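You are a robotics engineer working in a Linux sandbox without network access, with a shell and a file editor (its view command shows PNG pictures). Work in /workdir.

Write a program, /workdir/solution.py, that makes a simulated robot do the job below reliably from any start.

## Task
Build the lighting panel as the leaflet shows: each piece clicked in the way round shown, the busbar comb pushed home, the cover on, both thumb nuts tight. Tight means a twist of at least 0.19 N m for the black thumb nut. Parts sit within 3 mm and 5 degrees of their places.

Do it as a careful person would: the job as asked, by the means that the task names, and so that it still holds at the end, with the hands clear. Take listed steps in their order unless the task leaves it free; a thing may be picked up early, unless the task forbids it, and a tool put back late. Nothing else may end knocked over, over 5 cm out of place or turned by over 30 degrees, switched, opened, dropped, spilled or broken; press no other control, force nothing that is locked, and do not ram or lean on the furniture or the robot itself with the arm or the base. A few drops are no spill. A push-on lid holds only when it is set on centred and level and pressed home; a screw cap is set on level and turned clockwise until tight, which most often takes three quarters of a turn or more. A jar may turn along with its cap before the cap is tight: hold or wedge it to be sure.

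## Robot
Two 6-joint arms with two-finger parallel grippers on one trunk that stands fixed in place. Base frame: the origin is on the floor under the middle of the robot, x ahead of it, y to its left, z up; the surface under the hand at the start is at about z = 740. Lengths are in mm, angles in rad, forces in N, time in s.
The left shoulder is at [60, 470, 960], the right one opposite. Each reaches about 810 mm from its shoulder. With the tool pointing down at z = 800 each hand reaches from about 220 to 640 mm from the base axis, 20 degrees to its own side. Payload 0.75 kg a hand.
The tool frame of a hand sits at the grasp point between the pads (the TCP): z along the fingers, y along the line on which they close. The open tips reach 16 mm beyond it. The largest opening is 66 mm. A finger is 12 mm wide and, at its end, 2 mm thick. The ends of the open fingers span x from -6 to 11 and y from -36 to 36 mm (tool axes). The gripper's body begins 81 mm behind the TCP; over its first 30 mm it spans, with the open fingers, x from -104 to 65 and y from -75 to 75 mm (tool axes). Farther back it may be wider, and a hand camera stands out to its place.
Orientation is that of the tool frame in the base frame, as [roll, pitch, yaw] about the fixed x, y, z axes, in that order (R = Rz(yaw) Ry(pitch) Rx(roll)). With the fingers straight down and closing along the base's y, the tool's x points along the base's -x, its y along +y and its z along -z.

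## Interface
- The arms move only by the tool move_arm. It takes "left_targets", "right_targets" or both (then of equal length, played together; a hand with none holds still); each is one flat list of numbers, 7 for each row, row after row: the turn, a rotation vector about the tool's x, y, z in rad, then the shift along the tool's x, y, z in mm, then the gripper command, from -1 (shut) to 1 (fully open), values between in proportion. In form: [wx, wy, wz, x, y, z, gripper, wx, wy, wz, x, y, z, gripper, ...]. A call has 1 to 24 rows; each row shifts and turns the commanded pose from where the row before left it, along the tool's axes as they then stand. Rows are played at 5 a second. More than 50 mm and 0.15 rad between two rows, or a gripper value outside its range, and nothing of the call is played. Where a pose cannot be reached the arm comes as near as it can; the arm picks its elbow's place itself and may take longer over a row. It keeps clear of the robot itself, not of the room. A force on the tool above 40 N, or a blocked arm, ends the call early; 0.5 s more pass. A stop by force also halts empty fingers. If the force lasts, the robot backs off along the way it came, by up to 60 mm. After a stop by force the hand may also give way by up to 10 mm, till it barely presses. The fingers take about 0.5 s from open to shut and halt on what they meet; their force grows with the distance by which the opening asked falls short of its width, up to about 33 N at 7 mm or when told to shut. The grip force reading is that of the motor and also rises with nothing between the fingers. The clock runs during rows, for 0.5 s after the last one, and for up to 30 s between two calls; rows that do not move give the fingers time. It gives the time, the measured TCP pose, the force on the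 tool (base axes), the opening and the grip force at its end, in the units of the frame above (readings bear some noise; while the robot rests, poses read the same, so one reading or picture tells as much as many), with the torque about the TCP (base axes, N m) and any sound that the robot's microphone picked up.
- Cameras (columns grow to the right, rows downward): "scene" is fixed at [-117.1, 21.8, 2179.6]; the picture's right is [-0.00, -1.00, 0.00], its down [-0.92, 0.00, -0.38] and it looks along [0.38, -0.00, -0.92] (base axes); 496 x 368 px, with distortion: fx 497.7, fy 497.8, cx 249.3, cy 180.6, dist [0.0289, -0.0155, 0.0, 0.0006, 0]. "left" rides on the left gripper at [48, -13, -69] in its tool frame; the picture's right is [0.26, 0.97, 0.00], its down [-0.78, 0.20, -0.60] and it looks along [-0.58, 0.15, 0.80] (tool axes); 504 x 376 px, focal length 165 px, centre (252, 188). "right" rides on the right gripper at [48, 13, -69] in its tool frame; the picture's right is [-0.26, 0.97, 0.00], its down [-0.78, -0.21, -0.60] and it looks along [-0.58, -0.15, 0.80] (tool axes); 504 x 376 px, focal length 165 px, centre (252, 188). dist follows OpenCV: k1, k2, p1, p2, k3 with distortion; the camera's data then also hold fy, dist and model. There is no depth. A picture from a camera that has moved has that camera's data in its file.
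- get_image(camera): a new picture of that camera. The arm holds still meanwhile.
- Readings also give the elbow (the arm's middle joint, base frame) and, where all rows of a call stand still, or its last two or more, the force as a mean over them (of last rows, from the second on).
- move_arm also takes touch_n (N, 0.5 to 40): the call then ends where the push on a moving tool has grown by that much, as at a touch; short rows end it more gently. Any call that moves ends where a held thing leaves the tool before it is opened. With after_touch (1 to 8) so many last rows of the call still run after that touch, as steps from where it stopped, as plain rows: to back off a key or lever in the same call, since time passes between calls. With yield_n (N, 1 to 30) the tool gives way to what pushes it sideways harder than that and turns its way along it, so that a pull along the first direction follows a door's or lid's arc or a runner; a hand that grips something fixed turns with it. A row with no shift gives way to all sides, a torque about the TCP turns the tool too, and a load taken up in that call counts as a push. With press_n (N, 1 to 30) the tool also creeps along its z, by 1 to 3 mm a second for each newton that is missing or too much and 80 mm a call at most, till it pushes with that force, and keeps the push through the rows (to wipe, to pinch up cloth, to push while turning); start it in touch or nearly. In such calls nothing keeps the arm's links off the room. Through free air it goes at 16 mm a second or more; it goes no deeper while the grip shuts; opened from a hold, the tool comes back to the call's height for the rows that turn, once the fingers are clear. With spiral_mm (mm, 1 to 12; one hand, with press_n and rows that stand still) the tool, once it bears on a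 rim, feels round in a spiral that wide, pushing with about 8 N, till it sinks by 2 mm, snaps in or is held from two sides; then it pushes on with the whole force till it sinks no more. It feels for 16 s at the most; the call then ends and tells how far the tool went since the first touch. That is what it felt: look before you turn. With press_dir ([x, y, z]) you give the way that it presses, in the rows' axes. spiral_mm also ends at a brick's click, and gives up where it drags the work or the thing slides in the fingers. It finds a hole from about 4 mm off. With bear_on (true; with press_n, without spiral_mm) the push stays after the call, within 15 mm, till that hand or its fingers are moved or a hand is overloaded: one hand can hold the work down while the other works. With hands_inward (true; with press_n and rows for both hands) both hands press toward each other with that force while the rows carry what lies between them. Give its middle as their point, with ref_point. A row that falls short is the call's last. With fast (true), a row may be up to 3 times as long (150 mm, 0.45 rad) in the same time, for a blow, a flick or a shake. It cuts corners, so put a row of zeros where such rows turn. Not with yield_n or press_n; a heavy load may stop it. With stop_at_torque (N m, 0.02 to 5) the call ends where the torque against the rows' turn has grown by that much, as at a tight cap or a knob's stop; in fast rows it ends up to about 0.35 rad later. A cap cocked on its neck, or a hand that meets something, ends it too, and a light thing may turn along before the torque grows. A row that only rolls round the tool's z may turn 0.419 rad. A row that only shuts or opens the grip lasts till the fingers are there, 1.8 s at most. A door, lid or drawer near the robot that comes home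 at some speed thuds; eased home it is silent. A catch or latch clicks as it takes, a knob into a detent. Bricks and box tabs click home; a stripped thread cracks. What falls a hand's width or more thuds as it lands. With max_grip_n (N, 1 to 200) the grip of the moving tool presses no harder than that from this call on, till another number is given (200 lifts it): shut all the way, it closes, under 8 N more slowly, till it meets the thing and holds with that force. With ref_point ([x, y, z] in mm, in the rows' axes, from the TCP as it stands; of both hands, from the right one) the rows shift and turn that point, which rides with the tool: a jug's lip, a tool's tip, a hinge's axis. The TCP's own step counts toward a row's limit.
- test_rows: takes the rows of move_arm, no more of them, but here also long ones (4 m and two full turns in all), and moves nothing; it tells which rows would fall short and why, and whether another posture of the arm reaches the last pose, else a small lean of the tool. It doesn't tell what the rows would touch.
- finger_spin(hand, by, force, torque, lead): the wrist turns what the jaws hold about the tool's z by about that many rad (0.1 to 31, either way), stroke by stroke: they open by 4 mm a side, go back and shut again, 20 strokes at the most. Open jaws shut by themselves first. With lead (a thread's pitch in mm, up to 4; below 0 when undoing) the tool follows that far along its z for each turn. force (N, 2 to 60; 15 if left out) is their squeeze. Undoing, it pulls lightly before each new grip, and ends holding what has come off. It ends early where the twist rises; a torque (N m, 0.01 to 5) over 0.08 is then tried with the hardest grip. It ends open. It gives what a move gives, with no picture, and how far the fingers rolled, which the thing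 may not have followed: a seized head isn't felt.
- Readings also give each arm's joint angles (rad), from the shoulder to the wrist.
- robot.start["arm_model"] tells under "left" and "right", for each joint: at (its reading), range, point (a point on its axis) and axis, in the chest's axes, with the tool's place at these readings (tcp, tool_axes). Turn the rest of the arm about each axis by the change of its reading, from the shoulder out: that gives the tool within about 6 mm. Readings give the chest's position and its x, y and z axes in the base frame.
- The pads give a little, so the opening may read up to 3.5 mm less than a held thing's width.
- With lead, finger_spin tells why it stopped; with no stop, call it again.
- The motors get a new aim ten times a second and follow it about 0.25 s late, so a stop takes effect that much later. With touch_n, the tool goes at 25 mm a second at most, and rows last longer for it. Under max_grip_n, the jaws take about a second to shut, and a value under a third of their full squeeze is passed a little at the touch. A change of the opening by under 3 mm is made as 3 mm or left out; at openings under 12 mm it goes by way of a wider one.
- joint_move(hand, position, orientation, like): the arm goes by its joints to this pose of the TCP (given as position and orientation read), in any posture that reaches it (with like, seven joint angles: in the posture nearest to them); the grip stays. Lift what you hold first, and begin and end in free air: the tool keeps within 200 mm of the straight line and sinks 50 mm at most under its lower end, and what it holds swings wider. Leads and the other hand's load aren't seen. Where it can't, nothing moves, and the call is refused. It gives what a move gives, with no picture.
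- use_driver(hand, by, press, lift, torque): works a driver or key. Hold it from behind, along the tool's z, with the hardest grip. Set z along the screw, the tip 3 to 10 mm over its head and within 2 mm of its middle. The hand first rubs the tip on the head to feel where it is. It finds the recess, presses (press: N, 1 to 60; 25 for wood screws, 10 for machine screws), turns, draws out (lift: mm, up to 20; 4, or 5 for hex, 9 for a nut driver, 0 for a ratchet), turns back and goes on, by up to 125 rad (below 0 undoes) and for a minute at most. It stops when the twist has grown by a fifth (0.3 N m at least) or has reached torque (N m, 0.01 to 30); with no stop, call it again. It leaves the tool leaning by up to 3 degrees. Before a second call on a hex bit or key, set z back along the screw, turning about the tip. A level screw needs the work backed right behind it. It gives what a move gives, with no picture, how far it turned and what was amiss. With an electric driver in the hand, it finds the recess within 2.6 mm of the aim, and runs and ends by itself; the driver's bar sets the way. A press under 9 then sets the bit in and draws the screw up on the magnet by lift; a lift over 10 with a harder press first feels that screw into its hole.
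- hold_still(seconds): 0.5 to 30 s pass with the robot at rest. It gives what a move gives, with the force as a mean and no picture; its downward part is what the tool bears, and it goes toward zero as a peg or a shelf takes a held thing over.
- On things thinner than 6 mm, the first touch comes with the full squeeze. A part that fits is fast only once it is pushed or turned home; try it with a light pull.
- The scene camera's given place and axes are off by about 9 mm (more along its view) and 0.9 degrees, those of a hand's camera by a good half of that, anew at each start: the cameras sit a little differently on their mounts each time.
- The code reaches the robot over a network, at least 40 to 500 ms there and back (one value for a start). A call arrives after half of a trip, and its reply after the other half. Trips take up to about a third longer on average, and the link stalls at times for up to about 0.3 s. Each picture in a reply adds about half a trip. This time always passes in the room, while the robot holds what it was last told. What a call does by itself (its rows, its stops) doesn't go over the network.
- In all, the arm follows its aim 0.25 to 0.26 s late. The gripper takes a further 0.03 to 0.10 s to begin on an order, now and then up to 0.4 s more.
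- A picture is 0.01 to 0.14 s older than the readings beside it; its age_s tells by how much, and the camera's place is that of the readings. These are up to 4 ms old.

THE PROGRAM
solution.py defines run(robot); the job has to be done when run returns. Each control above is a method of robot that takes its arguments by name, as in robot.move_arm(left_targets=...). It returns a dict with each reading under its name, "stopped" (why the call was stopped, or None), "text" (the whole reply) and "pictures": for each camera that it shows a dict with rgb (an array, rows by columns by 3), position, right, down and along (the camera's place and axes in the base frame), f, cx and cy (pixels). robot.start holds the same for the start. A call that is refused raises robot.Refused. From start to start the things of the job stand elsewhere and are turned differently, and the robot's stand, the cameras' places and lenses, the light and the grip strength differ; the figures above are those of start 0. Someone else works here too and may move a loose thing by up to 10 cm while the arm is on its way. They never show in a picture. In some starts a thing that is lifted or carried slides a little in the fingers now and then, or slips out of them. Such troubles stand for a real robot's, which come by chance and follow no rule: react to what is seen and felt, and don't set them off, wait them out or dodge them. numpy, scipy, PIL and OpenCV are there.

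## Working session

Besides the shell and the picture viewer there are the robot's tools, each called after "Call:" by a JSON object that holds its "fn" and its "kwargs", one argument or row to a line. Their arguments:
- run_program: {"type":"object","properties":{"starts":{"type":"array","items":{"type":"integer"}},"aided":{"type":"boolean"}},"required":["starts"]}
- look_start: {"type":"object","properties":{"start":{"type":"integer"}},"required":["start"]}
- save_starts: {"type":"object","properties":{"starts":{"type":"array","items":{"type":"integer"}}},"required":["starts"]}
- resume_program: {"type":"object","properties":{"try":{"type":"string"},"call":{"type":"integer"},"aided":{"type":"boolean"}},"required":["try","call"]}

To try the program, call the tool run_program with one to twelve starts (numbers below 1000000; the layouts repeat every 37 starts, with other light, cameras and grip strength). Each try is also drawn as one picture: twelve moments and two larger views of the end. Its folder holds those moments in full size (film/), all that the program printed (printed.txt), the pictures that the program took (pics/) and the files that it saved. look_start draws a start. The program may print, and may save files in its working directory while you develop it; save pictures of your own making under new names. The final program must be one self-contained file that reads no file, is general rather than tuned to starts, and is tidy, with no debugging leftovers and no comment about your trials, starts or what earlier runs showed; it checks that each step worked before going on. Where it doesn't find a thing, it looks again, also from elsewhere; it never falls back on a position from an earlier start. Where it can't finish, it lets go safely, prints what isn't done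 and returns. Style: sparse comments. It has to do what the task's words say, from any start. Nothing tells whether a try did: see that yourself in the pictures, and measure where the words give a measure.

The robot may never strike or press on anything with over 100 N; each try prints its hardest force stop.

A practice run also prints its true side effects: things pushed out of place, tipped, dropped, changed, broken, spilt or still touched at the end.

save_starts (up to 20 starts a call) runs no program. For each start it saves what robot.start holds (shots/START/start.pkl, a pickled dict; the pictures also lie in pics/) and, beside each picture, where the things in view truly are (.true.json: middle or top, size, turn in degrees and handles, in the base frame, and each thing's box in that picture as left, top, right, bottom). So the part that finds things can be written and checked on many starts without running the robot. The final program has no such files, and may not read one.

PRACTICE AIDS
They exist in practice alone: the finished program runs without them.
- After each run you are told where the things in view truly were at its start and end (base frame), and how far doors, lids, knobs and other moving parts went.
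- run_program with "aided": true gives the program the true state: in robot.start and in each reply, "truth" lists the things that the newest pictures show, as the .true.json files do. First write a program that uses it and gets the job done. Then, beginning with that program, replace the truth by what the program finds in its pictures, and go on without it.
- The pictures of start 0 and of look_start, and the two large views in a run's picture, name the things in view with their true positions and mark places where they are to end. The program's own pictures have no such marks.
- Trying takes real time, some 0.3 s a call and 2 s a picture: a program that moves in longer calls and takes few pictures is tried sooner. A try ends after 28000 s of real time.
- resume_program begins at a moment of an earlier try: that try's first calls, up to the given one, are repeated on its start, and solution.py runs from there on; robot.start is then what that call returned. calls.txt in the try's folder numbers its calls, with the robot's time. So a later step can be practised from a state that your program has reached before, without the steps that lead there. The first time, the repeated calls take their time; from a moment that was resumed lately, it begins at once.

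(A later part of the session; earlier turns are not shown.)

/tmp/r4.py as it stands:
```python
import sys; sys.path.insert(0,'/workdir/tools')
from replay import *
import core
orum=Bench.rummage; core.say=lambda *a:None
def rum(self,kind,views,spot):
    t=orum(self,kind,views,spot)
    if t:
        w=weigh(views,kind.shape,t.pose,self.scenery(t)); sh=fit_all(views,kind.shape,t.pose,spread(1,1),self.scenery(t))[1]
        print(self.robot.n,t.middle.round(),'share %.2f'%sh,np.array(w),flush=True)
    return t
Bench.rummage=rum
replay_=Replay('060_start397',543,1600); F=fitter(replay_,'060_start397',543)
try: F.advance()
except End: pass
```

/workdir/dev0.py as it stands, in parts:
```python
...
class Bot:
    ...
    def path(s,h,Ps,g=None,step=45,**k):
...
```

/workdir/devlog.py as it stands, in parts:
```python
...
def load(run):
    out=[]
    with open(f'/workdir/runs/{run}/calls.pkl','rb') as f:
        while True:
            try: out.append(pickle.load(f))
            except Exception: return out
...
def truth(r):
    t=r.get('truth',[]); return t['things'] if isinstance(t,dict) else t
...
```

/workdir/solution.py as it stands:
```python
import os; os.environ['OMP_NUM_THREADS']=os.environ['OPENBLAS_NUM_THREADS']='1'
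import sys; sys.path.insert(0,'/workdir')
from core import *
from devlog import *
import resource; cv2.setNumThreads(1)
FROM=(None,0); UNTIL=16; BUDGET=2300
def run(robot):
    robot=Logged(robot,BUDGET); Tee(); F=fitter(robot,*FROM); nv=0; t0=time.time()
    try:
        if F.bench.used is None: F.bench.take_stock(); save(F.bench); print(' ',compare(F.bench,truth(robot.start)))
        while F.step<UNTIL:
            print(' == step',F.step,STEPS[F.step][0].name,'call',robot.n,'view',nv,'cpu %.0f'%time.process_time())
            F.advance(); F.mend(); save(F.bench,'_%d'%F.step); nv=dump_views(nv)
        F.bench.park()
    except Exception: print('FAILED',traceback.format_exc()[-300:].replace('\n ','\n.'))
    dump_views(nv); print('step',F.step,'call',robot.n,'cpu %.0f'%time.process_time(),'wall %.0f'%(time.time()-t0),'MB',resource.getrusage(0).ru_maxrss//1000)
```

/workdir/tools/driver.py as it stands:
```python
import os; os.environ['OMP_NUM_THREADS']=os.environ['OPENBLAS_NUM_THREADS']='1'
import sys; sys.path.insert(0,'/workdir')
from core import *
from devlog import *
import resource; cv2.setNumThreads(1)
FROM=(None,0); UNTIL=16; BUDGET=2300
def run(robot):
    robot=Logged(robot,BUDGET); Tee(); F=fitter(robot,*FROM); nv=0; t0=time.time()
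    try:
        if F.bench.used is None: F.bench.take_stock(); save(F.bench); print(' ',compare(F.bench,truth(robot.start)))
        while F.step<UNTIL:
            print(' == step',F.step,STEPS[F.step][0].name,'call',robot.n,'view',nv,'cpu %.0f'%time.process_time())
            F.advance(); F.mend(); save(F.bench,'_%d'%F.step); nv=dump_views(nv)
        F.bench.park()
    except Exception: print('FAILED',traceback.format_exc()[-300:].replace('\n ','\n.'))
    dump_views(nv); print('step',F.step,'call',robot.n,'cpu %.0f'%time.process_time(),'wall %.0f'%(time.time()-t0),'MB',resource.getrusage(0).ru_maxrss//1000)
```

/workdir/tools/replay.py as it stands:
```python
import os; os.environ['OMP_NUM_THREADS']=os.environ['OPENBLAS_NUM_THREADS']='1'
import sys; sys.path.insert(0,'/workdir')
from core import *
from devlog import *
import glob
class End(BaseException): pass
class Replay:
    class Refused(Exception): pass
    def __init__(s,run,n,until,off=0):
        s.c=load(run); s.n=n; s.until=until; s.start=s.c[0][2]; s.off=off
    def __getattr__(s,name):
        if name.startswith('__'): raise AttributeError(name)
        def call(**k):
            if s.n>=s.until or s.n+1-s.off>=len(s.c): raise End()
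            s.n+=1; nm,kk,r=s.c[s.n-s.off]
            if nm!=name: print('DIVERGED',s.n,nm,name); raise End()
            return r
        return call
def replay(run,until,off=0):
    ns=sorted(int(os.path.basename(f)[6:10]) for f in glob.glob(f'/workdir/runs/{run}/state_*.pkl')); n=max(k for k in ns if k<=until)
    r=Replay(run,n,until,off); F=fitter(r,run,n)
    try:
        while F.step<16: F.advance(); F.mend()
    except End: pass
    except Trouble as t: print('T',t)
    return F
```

```bash
cd /workdir && cat src/90_job.py; sed -n 45,75p runs/061_start408/log.txt | cut -c1-150; sed -n 305,335p runs/061_start402/log.txt | cut -c1-150
```

```text
# ---------------------------------------------------------------- handling

IN_HAND = spread((1.5, 0.7, 1.5), (1, 3, 1.5)), spread((5, 1, 5), (2, 10, 4))
UPRIGHT = spread((1.5, 0.3, 1.0), 0.3), spread((4, 0.3, 3), (0.3, 2, 0.3))
SHOW = []


def say(*words):
    print(*[np.round(w, 1) if isinstance(w, np.ndarray) else round(float(w), 2) if isinstance(w, (float, np.floating)) else w for w in words])


def six(t):
    return np.r_[t[:3], t[3:] / DEG]


class Hands:
    """Picking up, handing over and setting down. A grasp is (tool pose in the part's frame, width, opening)."""

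    def __init__(self, bench):
        self.bench = bench

    def close_in(self, arm, thing, grasp, pose):
        """Moves in from behind a grasp and shuts the fingers on the part."""
        G, width, opening = grasp
        M, before = pose @ G, thing.pose
        arm.grip = opening / 33 - 1

        def untouched():
            return norm(gap(before, thing.pose, thing.shape.centre)[:3]) < 4

        depths = np.arange(15, 61, 3)
        fingers = np.array([apply(back(G, depth), hand_points(width - 8)) for depth in depths])
        entry = depths[(clearance(fingers, 0.0, [(thing.shape, np.eye(4))], -1e3) > 0).argmax()]
        arm.line(back(M, entry + 2))
        for short, within in {entry: 2.5, 15: 2.5, 0: 1.3}.items():
            if untouched():
                arm.settle(back(M, short), TIP, within, 3)
        say('   near', entry, six(gap(M, arm.pose, TIP)), six(gap(before, thing.pose)))
        hold = inv(arm.pose) @ pose
        hold[1, 3] -= apply(hold, G[:3, 3])[1]
        if untouched() and norm(gap(M, arm.pose, TIP)[:3]) < 7:
            arm.jaws(0, rest=1)
        say('   in width', arm.width, width)
        if not -4.5 < arm.width - width < 3:
            arm.jaws(opening, rest=1)
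            arm.line(back(M, entry + 30))
            raise Trouble('the fingers missed the %s' % thing.kind.name)
        arm.load, arm.hold, arm.taken, arm.misfit = thing, hold, hold, False
        arm.span = width - 5, max(width, arm.width) + 3

    def approach(self, arm, thing, M):
        """Goes to a pose behind M and gives the pose that the part is seen in from there."""
        bench, kind, before = self.bench, thing.kind, thing.pose
        bench.park(bench.other(arm))
        arm.grip = 1.0
        M = back(M, 45)
        bench.travel(arm, arm.raised(arm.solve(M), max(0.0, TABLE + 75 - M[2, 3])))
        view = bench.picture(arm)
        bench.observe(view)
        if thing not in bench.loose or thing.kind is not kind or norm(gap(before, thing.pose)[3:]) > 0.3:
            raise Changed('the %s is not as it was' % kind.name)
        fit = Fit(view, thing.shape, thing.pose, thing.doubt, bench.scenery(thing))
        weight = weigh([view], thing.shape, fit.pose, bench.scenery(thing))
        say('   look', fit.share, np.array(weight), six(gap(before, fit.pose)), thing.margin)
        SHOW.append((view, [(thing.shape, fit.pose)]))
        if not plausible(kind, fit.share, weight, 0.65):
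            bench.forget(thing, thing.doubt is not ON_BENCH)
            raise Changed('the %s is not where it was' % kind.name)
        return fit.pose

    def drag(self, thing, arm, M, shift, hooked):
        local = inv(thing.pose) @ M
        M = self.approach(arm, thing, M) @ local
        arm.grip = -1.0
        arm.line(shifted(back(M, 8), Z * (22 if hooked else 5)))
        arm.settle(shifted(M, Z * 4), TIP, 2.0, 3)
        if not hooked:
            arm.bear(shifted(M, -Z), TIP, [-Z * 2, -Z * 4])
        say('   drag', hooked, shift, six(gap(M, arm.pose, TIP)), arm.force)
        start = arm.pose
        arm.line(shifted(start, shift), 0.3, force=unit(shift) if hooked else 3 * unit(shift) - 7 * Z)
        say('   dragged', six(gap(M, arm.pose, TIP)), arm.force)
        slack = 5 * hooked * unit(shift)
        thing.pose = shifted(thing.pose, gap(start, arm.pose, TIP)[:3] * [1, 1, 0] - slack)
        arm.relax()
        arm.line(shifted(back(arm.pose, 30), Z * 25 - 2 * slack))
        arm.jaws(66, rest=1)
        self.bench.observe(self.bench.picture(arm))

    def grasp(self, arm, thing, grasp, pose):
        thing.pose = pose
        seen = self.approach(arm, thing, pose @ grasp[0])
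        level = thing.kind is NUT and abs(pose[2, 2]) > 0.999
        try:
            self.close_in(arm, thing, grasp, frame((pose if level else seen)[:3, :3], seen[:3, 3]))
        except Trouble:
            self.bench.forget(thing, True)
            raise

    def take(self, arm, thing, grasp, pose):
        self.grasp(arm, thing, grasp, pose)
        arm.line(shifted(arm.pose, Z * 28))
        self.inspect(arm)

    def inspect(self, arm):
        """Measures how the part sits in the fingers, where it may have slid or swung, and gives the view."""
        bench, thing, tool = self.bench, arm.load, arm.pose
        view, kind, others = bench.picture(arm), thing.kind, bench.scenery(thing)
        A = carry(tool[:3, 3], thing.middle) @ np.kron(np.eye(2), tool[:3, :3])

        def fitted(hold, cov):
            return Fit(view, thing.shape, tool @ hold, A @ cov @ A.T, others)

        def evidence(fit):
            return fit.share * fit.support * weigh([view], thing.shape, fit.pose, others).agreement

        fits = list(map(fitted, (arm.taken, arm.hold), UPRIGHT if kind is NUT else IN_HAND))
        fit = max(fits, key=lambda f: f.share + 0.04 * (f is fits[0]))
        if fit.share < 0.55:
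            moves = [np.r_[-slide * tool[2, :3] * [1, 0, 1], Y * swing]
                     for slide in (0, 10, 20) for swing in np.arange(-1.6, 1.7, 0.4)]
            other = max((fitted(twisted(arm.hold, move, TIP - 7 * Z), IN_HAND[1]) for move in moves), key=evidence)
            say('   wide', evidence(fit), evidence(other))
            fit = other if evidence(other) > 1.6 * max(map(evidence, fits)) + 4 else fit
        change = gap(thing.pose, fit.pose, thing.shape.centre)
        thing.pose = fit.pose
        thing.vote(view, others, True)
        bench.sort_out(FAMILY[kind])
        say('   held', *[f.share for f in fits], fit.share, six(change), arm.width, thing.margin)
        SHOW.append((view, [(thing.shape, fit.pose)]))
        arm.hold, mistaken = inv(tool) @ thing.pose, thing.kind is not kind or not np.allclose(thing.pose, fit.pose)
        if mistaken or fit is not fits[0]:
            arm.taken = arm.hold
        if mistaken or norm(change[:3]) > 9 or norm(change[3:]) > 7 * DEG:
            raise Changed('the %s is not held as was thought' % kind.name)
        return view

    def carry(self, arm, pose):
        M = pose @ inv(arm.hold)
        if arm.room(M) < -2:
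            raise Trouble('the %s cannot be carried there' % arm.load.kind.name)
        self.bench.travel(arm, arm.solve(M))
        return self.inspect(arm)

    def release(self, arm, extra=14):
        arm.load = None
        with contextlib.suppress(Trouble):
            arm.relax()
        arm.jaws(arm.width + extra, rest=1)
        arm.line(back(arm.pose, 42))

    def shed(self, arm):
        """Lowers whatever is in the fingers onto a free spot and lets go."""
        bench, thing = self.bench, arm.load
        arm.span = -1, 70
        low = min(apply(thing.pose, thing.kind.skin)[:, 2].min(), (apply(arm.pose, hand_points(arm.width))[:, 2] - BERTH).min())
        places = [np.r_[thing.middle[:2], TABLE]] + [p for p, _ in bench.free_places(thing)]
        M = np.array([shifted(arm.pose, np.r_[(p - thing.middle)[:2], p[2] + 4 - low]) for p in places])
        merit = [min(bench.within(p), 70) / 20 - norm(p - thing.middle) / 200 for p in places]
        goal = M[(np.minimum(arm.room(M), 4) + 3 * np.minimum(bench.room(arm, M), 4) + merit).argmax()]
        with contextlib.suppress(Trouble):
            bench.park(bench.other(arm))
            bench.travel(arm, arm.raised(arm.solve(goal), 35))
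            for height in range(26, -15, -8):
                arm.nudge(apply(goal, TIP) + Z * height, TIP)
                if apply(arm.pose, TIP)[2] > apply(goal, TIP)[2] + height + 4:
                    break
        bench.forget(thing, True)
        self.release(arm, 25)

    def lay(self, arm, thing, grasp, pose):
        bench = self.bench
        bench.park(bench.other(arm))
        bench.observe(self.carry(arm, shifted(pose, Z * 25)))
        M, middle = pose @ inv(arm.hold), apply(arm.hold, thing.shape.centre)
        if (bench.room(arm, M[None], load=False)[0] < -2.5
                or clearance(apply(pose, thing.kind.skin)[None], 0.0, bench.scenery(thing), 0)[0] < -0.5):
            raise Changed('no room to set the %s down' % thing.kind.name)
        arm.line(shifted(M, Z * 5))
        for depth in (1, 3, 5):
            goal = apply(shifted(M, -Z * depth), middle)
            arm.nudge(np.r_[apply(arm.pose, middle)[:2], goal[2]], middle)
            if apply(arm.pose, middle)[2] > goal[2] + 1.5:
                break
        say('   down', depth, six(gap(M, arm.pose, middle)), arm.force)
        self.release(arm)
        thing.pose = settled(thing.kind, thing.pose)

    def receive(self, arm, thing, grasp, pose):
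        bench, giver = self.bench, self.bench.other(arm)
        bench.park(arm)
        self.carry(giver, pose)
        arm.grip, M = grasp[2] / 33 - 1, thing.pose @ grasp[0]
        far = next((d for d in (120, 95, 70) if arm.room(back(M, d)) > 0), 45)
        bench.travel(arm, arm.solve(back(M, far)))
        giver.misfit = True
        self.close_in(arm, thing, grasp, thing.pose)
        self.release(giver)
        bench.park(giver)
        self.inspect(arm)

    def press(self, spot, way, attitudes, width, forces, travel=0.0):
        """Pushes with the fingertips from a spot of the panel on, ever harder, until something snaps."""
        bench, base = self.bench, self.bench.survey.base
        M = base @ np.array([frame(R, spot - R @ TIP) for R in attitudes])
        way, options = base[:3, :3] @ way, []
        for arm in bench.arms.values():
            cost = effort(arm, M, 0.8)
            for k in np.flatnonzero(np.isfinite(cost) & (overreach(arm, M) <= 0)):
                room = bench.room(arm, np.array([shifted(M[k], -4 * way), back(shifted(M[k], -4 * way), 25)]), width).min()
                options += [(cost[k] + 2 * np.exp(-room / 2), arm, M[k])] * int(room > -1)
        if not options:
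            raise Trouble('found no way to press')
        _, arm, M = min(options, key=lambda option: option[0])
        bench.park(bench.other(arm))
        arm.grip = width / 33 - 1
        bench.travel(arm, arm.solve(back(shifted(M, -5 * way), 30)))
        view = bench.picture(arm)
        fit = Fit(view, bench.panel, base, bench.survey.doubt(view), bench.scenery()[1:])
        SHOW.append((view, [(bench.panel, fit.pose)]))
        M = fit.pose @ inv(base) @ M
        arm.line(shifted(M, -5 * way))
        arm.settle(shifted(M, -4 * way), TIP, 1.2, 4)
        say('   press', arm.hand, fit.share, six(fit.twist), six(gap(M, arm.pose, TIP)))
        if travel:
            M = shifted(M, way * travel)
            arm.line(M, 0.25)
            arm.settle(M, TIP, 2.0, 2)
        bench.heard = ''
        with contextlib.suppress(Trouble):
            for force in forces:
                if not bench.clicked:
                    arm.bear(M, TIP, [unit(way - 0.3 * Z) * force * k for k in (0.6, 1)])
                    say('   pushed', force, gap(M, arm.pose, TIP)[:3] @ base[:3, :3], arm.force @ base[:3, :3])
        arm.relax()
        arm.line(shifted(arm.pose, -5 * way))
        arm.line(back(arm.pose, 35))
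        return arm


  takeL passR passL fitL 354 cost 12.99 call 132 tilt 45.0 room 12.56
   look 0.56 [1534.5    0.7    0.7    1. ] [ 7.7  1.2 -1.3  0.2  0.2 -3.1] 924.83
   forget green earth bar [785.8 363.7 748. ]
  trouble at call 140
Setback: the left arm was stopped: out of reach.
  drag inf call 148
   look 0.62 [2031.1    0.8    0.7    1. ] [-0.9 -0.3 -2.7  0.1  0.2  0.9] 1699.98
   drag False [-120.    0.    0.] [-0.7  3.   0.5 -0.1  0.2  0.4] [-3.8  0.7  7.5]
   dragged [-128.8    2.8  -14.8   -0.1    2.1    0.2] [ 5.5 -0.9 -3.2]
   forget green earth bar [657.1 363.4 748. ]
  drag 5.22 call 158
   look 0.62 [2012.5    0.7    0.7    1. ] [ 5.1  0.7 -2.6  0.1  0.2 -1.5] 822.89
   drag False [-120.    0.    0.] [ 0.1 -0.   0.4 -0.1  0.  -0. ] [-5.6  1.2  8.2]
   dragged [-128.4   -1.2  -14.8   -0.3    2.2   -0.4] [ 5.3  0.  -2.9]
   forget green earth bar [655.8 362.2 748. ]
  drag 5.48 call 169
   look 0.62 [2026.5    0.8    0.7    1. ] [ 4.8  0.8 -2.6  0.1  0.2 -1.6] 844.92
   drag False [-120.    0.    0.] [-0.7 -0.4  0.6  0.3 -0.  -0.2] [-0.5 -0.6  7.2]
   dragged [-131.2   -2.   -14.8    0.1    2.4   -0.8] [ 5.   0.  -3.3]
   forget green earth bar [653.9 361.9 748. ]
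  drag 6.02 call 180
   look 0.62 [2013.4    0.8    0.7    1. ] [ 5.4  0.8 -2.6  0.1  0.2 -1.7] 813.61
   drag False [-120.    0.    0.] [-0.   1.2  0.4 -0.1  0.1  0.3] [-0.8  0.1  6.9]
   dragged [-129.1    0.7  -14.6   -0.5    2.2    0.3] [ 4.1  0.9 -3.2]
   forget green earth bar [655.1 363.1 748. ]
  drag 5.34 call 190
   look 0.62 [1966.     0.8    0.8    1. ] [ 6.   0.4 -2.6  0.1  0.3 -1.9] 816.36
   drag False [-120.    0.    0.] [ 0.1  0.1  0.4  0.1  0.1 -0. ] [0.4 0.8 6.4]
   dragged [-129.1   -1.   -14.5    0.1    2.3   -0.4] [ 4.5 -1.2 -3. ]
   forget green earth bar [654.8 362.1 748. ]
  takeL passR passL fitL 355 cost 15.62 call 200 tilt 45.0 room 6.06
  setR takeR fitR 320 cost 4.87 call 508 tilt 4.43 room 66.39
   held 0.34 0.56 0.56 [ 0.4 -0.8 -5.9 10.2  5.9  0.7] 50.9 4776.98
  trouble at call 511
Setback: the black end stop is not held as was thought.
  setR takeR fitR 320 cost 7.93 call 511 tilt 16.19 room 80.08
   held 0.55 0.62 0.62 [ 1.1 -0.7  5.4  1.8  0.3 -0.3] 50.9 4994.7
   down 5 [ 0.1 -0.3 -4.4  0.6 -0.3  0.7] [-0.4  1.2  4.6]
  takeR fitR 71 cost 1.8 call 520 tilt 20.0 room 68.96
   look 0.71 [1425.     0.7    0.6    1. ] [-0.6 -1.4 -1.4 -0.1 -0.   0.4] 4994.7
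   near 15 [ 0.5 -0.5  0.4  0.3  0.   0.2] [0. 0. 0. 0. 0. 0.]
   in width 50.9 51.4
   held 0.72 0.72 0.72 [-0.  -0.4  0.1 -0.5  0.2 -0.3] 50.9 5737.79
  fitR 320 cost 1.02 call 530 tilt 19.42 room 59.53
   held 0.65 0.65 0.65 [-0.  -0.4  0.3 -0.1 -0.   0.2] 50.9 6313.49
   panel 0.54 [ 0.8  0.7 -0.1  0.1  0.2 -0.1] miss [ 5.4 -0.3 78.2  0.1 -0.1  0.3]
   hover [ 2.5  0.  55. ] [ 2.2  0.3 55.2  0.2 -0.  -0.1]
   held 0.66 0.66 0.66 [ 0.1  0.  -0.1 -0.1  0.2 -0.1] 50.9 6938.08
   panel 0.52 [ 1.   0.5 -0.2 -0.   0.2 -0.1] miss [ 1.9  0.2 54.9 -0.   0.  -0.1]
   hover [ 1.5  0.  10. ] [ 1.7  0.4 11.4  0.1 -0.1  0.1]
   held 0.57 0.57 0.57 [-0.1 -0.2 -0.1 -0.1 -0.1  0.1] 50.9 7319.83
   panel 0.47 [ 0.7  1.  -0.4  0.3 -0.2 -0.2] miss [ 2.7  0.6 12.3 -0.1 -0.5  0.2]
   hover [0.  0.  7.8] [ 1.3  0.7  7.2 -0.5 -1.3 -0.1]
   nudged [ 0.8  0.7  3.4 -0.1 -0.7 -0.2]
   bear 1.5 [ 0.   0.  -1.6] [ 0.2  0.6  3.1 -0.1 -0.1  0. ] [-1.5 -5.9 12.9]
   hover [ 0.  -1.   7.8] [ 0.9 -0.1  8.  -0.4 -0.4 -0.6]
   nudged [ 0.3  0.4  4.9  0.4  0.3 -0.3]
   bear 1.5 [-0.1 -1.3 -0.1] [ 0.7 -0.5  1.4  0.2  0.  -0.1] [ 0.2 -2.4  3.1]
   bear 1.5 [-0.1 -1.3 -3.6] [ 0.1 -0.5  1.2  0.   0.2 -0.1] [-1.7 -3.8  8.2]
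   bear 8 [ 0.  -0.5  1.2] [ 0.1 -0.6  1.2 -0.1  0.2  0.2] [ 0.5 -2.8  7.7]
   bear 15 [ 0.  -0.5  1.2] [ 0.3 -0.5  0.9 -0.  -0.1  0.1] [ 0.5 -4.4 15.1]
   bear 20 [ 0.  -0.5  0.9] [ 0.7 -0.1 -0.6  0.  -0.2  0.1] [ 4.5  0.3 19.5]
```

```bash
cd /workdir && export OMP_NUM_THREADS=1 OPENBLAS_NUM_THREADS=1; sed -n '/def dragging/,$p' src/80_plan.py; sed -n '/    def play/,$p' src/50_arm.py; python - <<'E'
import sys; sys.path.insert(0,'/workdir')
from devlog import *
from core import *
L=load('061_start408')
for i in range(158,170):
    n,k,r=L[i]
    if 'left_position' in r and n!='get_image':
        R=Rotation.from_euler('xyz',r['left_orientation']).as_matrix()
        print(i,n,len(k.get('left_targets',[]))//7,np.array(r['left_position']),'z',R[:,2],'y',R[:,1],np.array(r['left_ft_force']),r['left_width'])
    else: print(i,n,[ (t['centre'],t['yaw']) for t in truth(r) if t['name']=='green earth bar'])
E
```

```text
    def dragging(self, ways):
        """Arm, tool pose and shift for drawing the part to a better place, and the first of these ways that will do:
        true for the fingertips behind the part, false for on its top."""
        thing, options = self.thing, []
        body = apply(thing.pose, thing.kind.skin)
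        for a, far in itertools.product(np.arange(0, 360, 30) * DEG, (25, 50, 80, 120)):
            shift = far * np.array([np.cos(a), np.sin(a), 0])
            room = clearance(body + np.linspace(0, 1, 2 + far // 8)[:, None, None] * shift, 0.0, self.things, 0)
            reach = min(norm((thing.middle + shift - arm.root)[:2]) for arm in self.arms)
            inside = self.bench.within(thing.middle + shift) > min(self.bench.within(thing.middle), 20)
            if inside and room.min() > min(room[0] - 0.5, 3):
                taking = self.taking(shifted(thing.pose, shift), 3)[0].min()
                if not self.moves or taking < self.first.min() - 0.7:
                    options.append((min(taking, 6) + max(reach - 600, 0) / 25 - room[-1] / 8 + far / 60, shift))
        options.sort(key=lambda option: option[0])
        tops = Relief([(thing.shape, thing.pose)], thing.middle, thing.shape.radius + 6).places
        flat = (tops[..., 2] - cv2.erode(tops[..., 2], np.ones((6, 6))) < 4) & (tops[..., 2] > body[:, 2].min() + 5)
        tops = tops[::3, ::3][flat[::3, ::3]]
        tops = tops[np.argsort(np.linalg.norm(tops - thing.middle, axis=1))[:30]]
        foot, lengths = np.r_[thing.middle[:2], body[:, 2].min() + 1], np.arange(8, thing.shape.radius + 30, 3)
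        for (_, shift), hooked in itertools.product(options[:8], ways):
            best = self.drawing(foot - np.outer(lengths, unit(shift)) if hooked else tops, shift, 2.5 if hooked else 0.5)
            if best:
                return *best, shift, hooked
        return None

    def drawing(self, spots, shift, berth):
        """The arm and tool pose that best draw the shut fingertips from one of these spots by a shift."""
        thing, Rs, found = self.thing, attitudes((0, 15, 30, 40, 50)), []
        toes = np.array([R @ TIP - Z * 5 * abs(R[2, 0]) for R in Rs])
        M = np.array([frame(R, spot - toe) for spot in spots for R, toe in zip(Rs, toes)]).reshape(-1, 4, 4)
        ends = M + np.outer(np.r_[shift, 0], [0, 0, 0, 1])
        off = np.repeat(np.linalg.norm((spots - thing.middle)[:, :2], axis=1), len(Rs))
        for arm in self.arms:
            cost = effort(arm, M) + effort(arm, ends) + off / 10 + 2 * np.abs(M[:, 2, 1])
            for k in np.argsort(cost)[:min(1500, np.isfinite(cost).sum())]:
                hand = apply(shifted(M[k], Z * 3), hand_points(0))
                if (clearance(hand[None], BERTH, [(thing.shape, thing.pose)], -1e3)[0] > berth
                        and clearance(hand + np.linspace(0, 1, 7)[:, None, None] * shift, BERTH, self.things).min() > 2):
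                    found.append((cost[k], arm, M[k]))
                    break
        return found and min(found, key=lambda option: option[0])[1:]

    def stage(self):
        """Poses at free places, with the cost of each grasp there; neighbours are checked when one is chosen."""
        g, kind = self.grasps, self.thing.kind
        spots, costs = [], []
        places = self.bench.free_places(self.thing)
        for R in kind.rests:
            low = (apply(kind.resting(R, np.zeros(2)), g.hand)[..., 2] - TABLE - BERTH).min(1) + self.slack
            k = np.flatnonzero(low > 1.2)
            M = [kind.resting(rot(Z * a * DEG) @ R, p, p[2]) for p, _ in places for a in range(0, 360, 30)]
            M = np.reshape(M, (-1, 4, 4))
            cost = np.full((len(M), 2, len(g.pose)), np.inf)
            for a, arm in enumerate(self.arms):
                cost[:, a, k] = (effort(arm, M[:, None] @ g.pose[k], spare=8 - 2 * self.slack[k]) + np.exp(-low[k] / 3)
                                 + np.repeat([c for _, c in places], 12)[:, None])
            spots.append(M)
            costs.append(cost)
        self.spots, self.staged = np.concatenate(spots), np.concatenate(costs)

    def solve(self):
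        """Finds the cheapest chain; true if it uses a place that had yet to be checked, so that it must be found anew."""
        g = self.grasps
        passing = np.array([g.passing, g.passing.T]) + g.askew[:, None] + self.shunned['pass'][::-1, None]
        levels = [(self.seated, None, None, None)]
        for _ in range(4):
            value = levels[-1][0]
            down = self.staged + (self.staged + value + g.cost).min((1, 2))[:, None, None]
            over = passing + (value + g.cost)[::-1, None]
            options = np.array([value, down.min(0, initial=np.inf) + REGRASP + self.shunned['set'], over.min(2) + HANDOVER])
            levels.append((options.min(0), options.argmin(0), down, over))
        total = self.first + levels[-1][0]
        self.cost, self.moves, used = total.min(), [], set()
        if self.cost == np.inf:
            return False
        a, k = np.unravel_index(total.argmin(), total.shape)
        if self.holder is None:
            self.moves.append(('take', self.arms[a], k, self.starts[a, k]))
        for (value, *_), (_, choice, down, over) in reversed(list(itertools.pairwise(levels))):
            if choice[a, k] == 1:
                s = down[:, a, k].argmin()
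                self.moves.append(('set', self.arms[a], k, self.spots[s]))
                used.add((s, a))
                a, k = np.unravel_index((self.staged[s] + value + g.cost).argmin(), value.shape)
                self.moves.append(('take', self.arms[a], k, self.spots[s]))
                used.add((s, a))
            elif choice[a, k] == 2:
                other = over[a, k].argmin()
                left, right = (other, k) if a else (k, other)
                a, k = 1 - a, other
                self.moves.append(('pass', self.arms[a], k, g.meeting([left], [right], g.pitches[left, right])[0]))
        self.moves.append(('fit', self.arms[a], k, self.seats[self.seat_of[a, k]]))
        used -= self.checked
        for s, a in used:
            self.tight(self.staged[s, a], self.spots[s] @ g.pose, lambda k: apply(self.spots[s], g.hand[k]))
        self.checked |= used
        return bool(used)


    def play(self, aims, rest=3, **options):
        """Plays commanded poses and lets the joints come to rest."""
        rows = self.rows([*aims, *[aims[-1]] * rest])
        for k in range(0, len(rows), 24):
            some, before = rows[k:k + 24], self.aim
            reply = self.robot.move_arm(**{self.hand + '_targets': [float(v) for row, _ in some for v in row]}, **options)
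            self.listen(reply)
            self.aim, self.played = some[-1][1], self.played + sum(any(row[:6]) for row, _ in some)
            why = reply['stopped'] or ('out of reach' if 'out of reach' in reply['text'] else None)
            if why:
                way = np.concatenate([between(A, B, 0.5) for A, B in itertools.pairwise([before] + [B for _, B in some])])
                on_line = way[np.linalg.norm(way[:, :3, 3] - self.told[:3, 3], axis=1).argmin()]
                self.aim, self.adrift = on_line if 'line' in why else self.told, True
                if 'left the tool' in why:
                    self.span = 0, 0
                if not self.emptied:
                    raise Trouble('the %s arm was stopped: %s' % (self.hand, why))
            if self.emptied:
                raise Changed('the %s slipped' % self.load.kind.name)

    def follow(self, path, pace=1.0, force=np.zeros(3), **options):
        """Travels through these joint angles, easing in and out; the fingertips may push with a force meanwhile."""
        self.learnt[:], self.known[:] = 0, False
        path = np.vstack([self.q, path]) - self.offset
        legs = [np.linspace(a, b, 2 + int(np.abs(b - a).max() / 0.02))[:-1] for a, b in itertools.pairwise(path)]
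        path = np.vstack([*legs, path[-1]])
        poses = self.commanded(path)
        cost = np.maximum(np.linalg.norm(np.diff(poses[:, :3, 3], axis=0), axis=1) / 36,
                          np.linalg.norm(np.diff(poses[:, :3, :3], axis=0), axis=(1, 2)) / 0.17)
        along = np.r_[0, np.cumsum(cost + 1e-9)] / pace
        marks = [along[-1]]
        while True:
            step = min(1.0, 0.15 + 0.8 * (along[-1] - marks[-1]), 0.3 + 0.5 * marks[-1])
            if marks[-1] - step < 0.05:
                break
            marks.append(marks[-1] - step)
        stops = np.array([np.interp(marks[::-1], along, joint) for joint in path.T]).T
        way, last, aims = np.zeros(6), self.read, []
        for angles in stops:
            moved = np.abs(angles - last) > 0.1 * DEG
            way, last = np.where(moved, np.sign(angles - last), way), np.where(moved, angles, last)
            aims.append(angles + self.lead(angles, way) + self.winding(angles + self.offset, TIP, force))
        self.play(self.commanded(aims), **options)
        self.learn(way * (np.abs(path[-1] - path[max(0, len(path) - 8)]) > DEG))

    def nudge(self, goal, point, **options):
        """One plain shift that takes a point of the tool to the goal, allowing for the play of the joints."""
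        before, aim = self.read, self.aim
        low, high = self.lead(before, -np.ones(6)), self.lead(before, np.ones(6))
        for _ in range(90):
            angles = inverse(self.shoulder, aim)[0]
            miss = goal - apply(self.place(np.clip(before, angles - high, angles - low) + self.offset), point)
            if norm(miss) < 0.15:
                break
            aim = shifted(aim, unit(miss) * max(0.2, 0.5 * norm(miss)))
        self.play(between(self.aim, aim, 12), **options)
        self.learn((self.read - before) * (np.abs(self.read - before) > 0.12 * DEG))

    def settle(self, M, point=(0, 0, 0), within=(1.0, 1.0, 1.0), tries=5, **options):
        """Steps until a point that rides with the tool is in place."""
        goal = apply(M, point)
        for _ in range(tries):
            if norm((goal - apply(self.pose, point)) / within) < 1:
                break
            self.nudge(goal, point, **options)

    def square(self, M, point):
        """Turns the tool about one of its points to the attitude of M, if it has strayed from that."""
        turn = gap(self.pose, M) * np.repeat([0, 1], 3)
        if norm(turn) > 1.5 * DEG:
            self.play([twisted(self.aim, turn, apply(self.aim, point))], rest=1)

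    def winding(self, q, point, force):
        J = (self.place(q + np.eye(6) * 1e-5) - self.place(q)) @ np.r_[point, 1] * 1e5
        return np.asarray(force) @ J[:, :3].T / STIFFNESS

    def bear(self, M, point, forces, **options):
        """Winds the soft joints up so that a point of the tool, held at M, pushes with these forces in turn."""
        q, windings = self.solve(M) - self.offset, self.winding(self.solve(M), point, forces)
        self.learnt[:], self.known[:] = 0, False
        self.play(self.commanded([q + self.lead(q, np.clip(w / (0.1 * DEG), -1, 1)) + w for w in windings]), **options)

    def relax(self):
        """Unwinds the joints where they stand."""
        self.bear(self.pose, TIP, [np.zeros(3)], rest=1)

    def line(self, M, pace=0.5, **options):
        self.follow(self.solve(between(self.pose, M)), pace, **options)

    def push(self, shift, step=10, **options):
        """Shifts the commanded pose as it stands."""
        self.play(between(self.aim, shifted(self.aim, shift), step), **options)

    def jaws(self, width, **options):
        self.grip = float(np.clip(width / 33 - 1, -1, 1))
        self.play([self.aim], **options)

    def roll(self, by, step=0.2):
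        """Rolls about the tool's z and gives the torque against it at the end."""
        n = int(abs(by) / step) + 1
        rows = [0, 0, float(by) / n, 0, 0, 0, self.grip] * n + [0, 0, 0, 0, 0, 0, self.grip] * 2
        reply = self.robot.move_arm(**{self.hand + '_targets': rows})
        self.listen(reply)
        self.aim, self.played = self.aim @ frame(rot(Z * by)), self.played + n
        if reply['stopped']:
            self.aim, self.adrift = self.told, True
            raise Trouble('the %s arm was stopped: %s' % (self.hand, reply['stopped']))
        return -self.told[:3, 2] @ reply[self.hand + '_torque']

    def anchor(self):
        """Makes the commanded pose, which strays a little with each row, a known one again; for free air only."""
        if self.adrift or self.played > 100 and not self.load:
            q = self.raised(self.q, 3) - self.offset
            M = self.commanded(q + self.lead(q, np.zeros(6)))
            like = np.array([q[0], q[1], 0, q[2], q[3], q[4], q[5]]) * [-self.side, 1, 1, 1, -self.side, 1, -self.side]
            with contextlib.suppress(self.robot.Refused):
                self.listen(self.robot.joint_move(hand=self.hand, position=M[:3, 3].tolist(), like=like.tolist(),
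                                                  orientation=Rotation.from_matrix(M[:3, :3]).as_euler('xyz').tolist()))
                self.aim, self.adrift, self.played = M, False, 0


158 get_image [([789.0, 362.0, 748.0], 145.0)]
159 move_arm 9 [739.1 371.8 817. ] z [ 0.76  0.01 -0.65] y [-0.05  1.   -0.06] [-6.2  1.1  2.2] 65.8
160 get_image [([789.0, 362.0, 748.0], 145.0)]
161 move_arm 9 [772.9 372.3 783.7] z [ 0.76 -0.02 -0.65] y [-0.02  1.   -0.06] [-5.2  1.8  1.7] 0.0
162 move_arm 4 [778.7 372.8 773.6] z [ 0.76 -0.02 -0.65] y [-0.02  1.   -0.06] [-9.4  2.6  1.7] 0.0
163 move_arm 4 [779.4 373.9 775.1] z [ 0.76 -0.02 -0.65] y [-0.02  1.   -0.05] [-4.4  1.   1.7] 0.0
164 move_arm 5 [779.3 372.5 772.1] z [ 0.76 -0.02 -0.65] y [-0.02  1.   -0.06] [-5.6  1.2  8.2] 0.0
165 move_arm 17 [652.4 373.6 757.5] z [ 0.74 -0.01 -0.67] y [-0.03  1.   -0.05] [ 5.3  0.  -2.9] 0.0
166 move_arm 2 [652.5 373.2 757.7] z [ 0.74 -0.01 -0.67] y [-0.03  1.   -0.05] [-0.4 -0.4 -1.1] 0.0
167 move_arm 9 [630.3 374.6 803.1] z [ 0.74 -0.01 -0.67] y [-0.03  1.   -0.05] [ 3.6 -0.4 -3.8] 0.0
168 move_arm 2 [629.5 373.3 802.8] z [ 0.74 -0.02 -0.68] y [-0.03  1.   -0.05] [ 2.5 -1.8 -2.9] 65.8
169 get_image [([789.0, 362.0, 748.0], 145.0)]
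```

```bash
cd /workdir && pgrep -af "r4.py|sv6" ; cp core.py core_062.py; cp tools/driver.py solution.py
```

```text
(no output)
```

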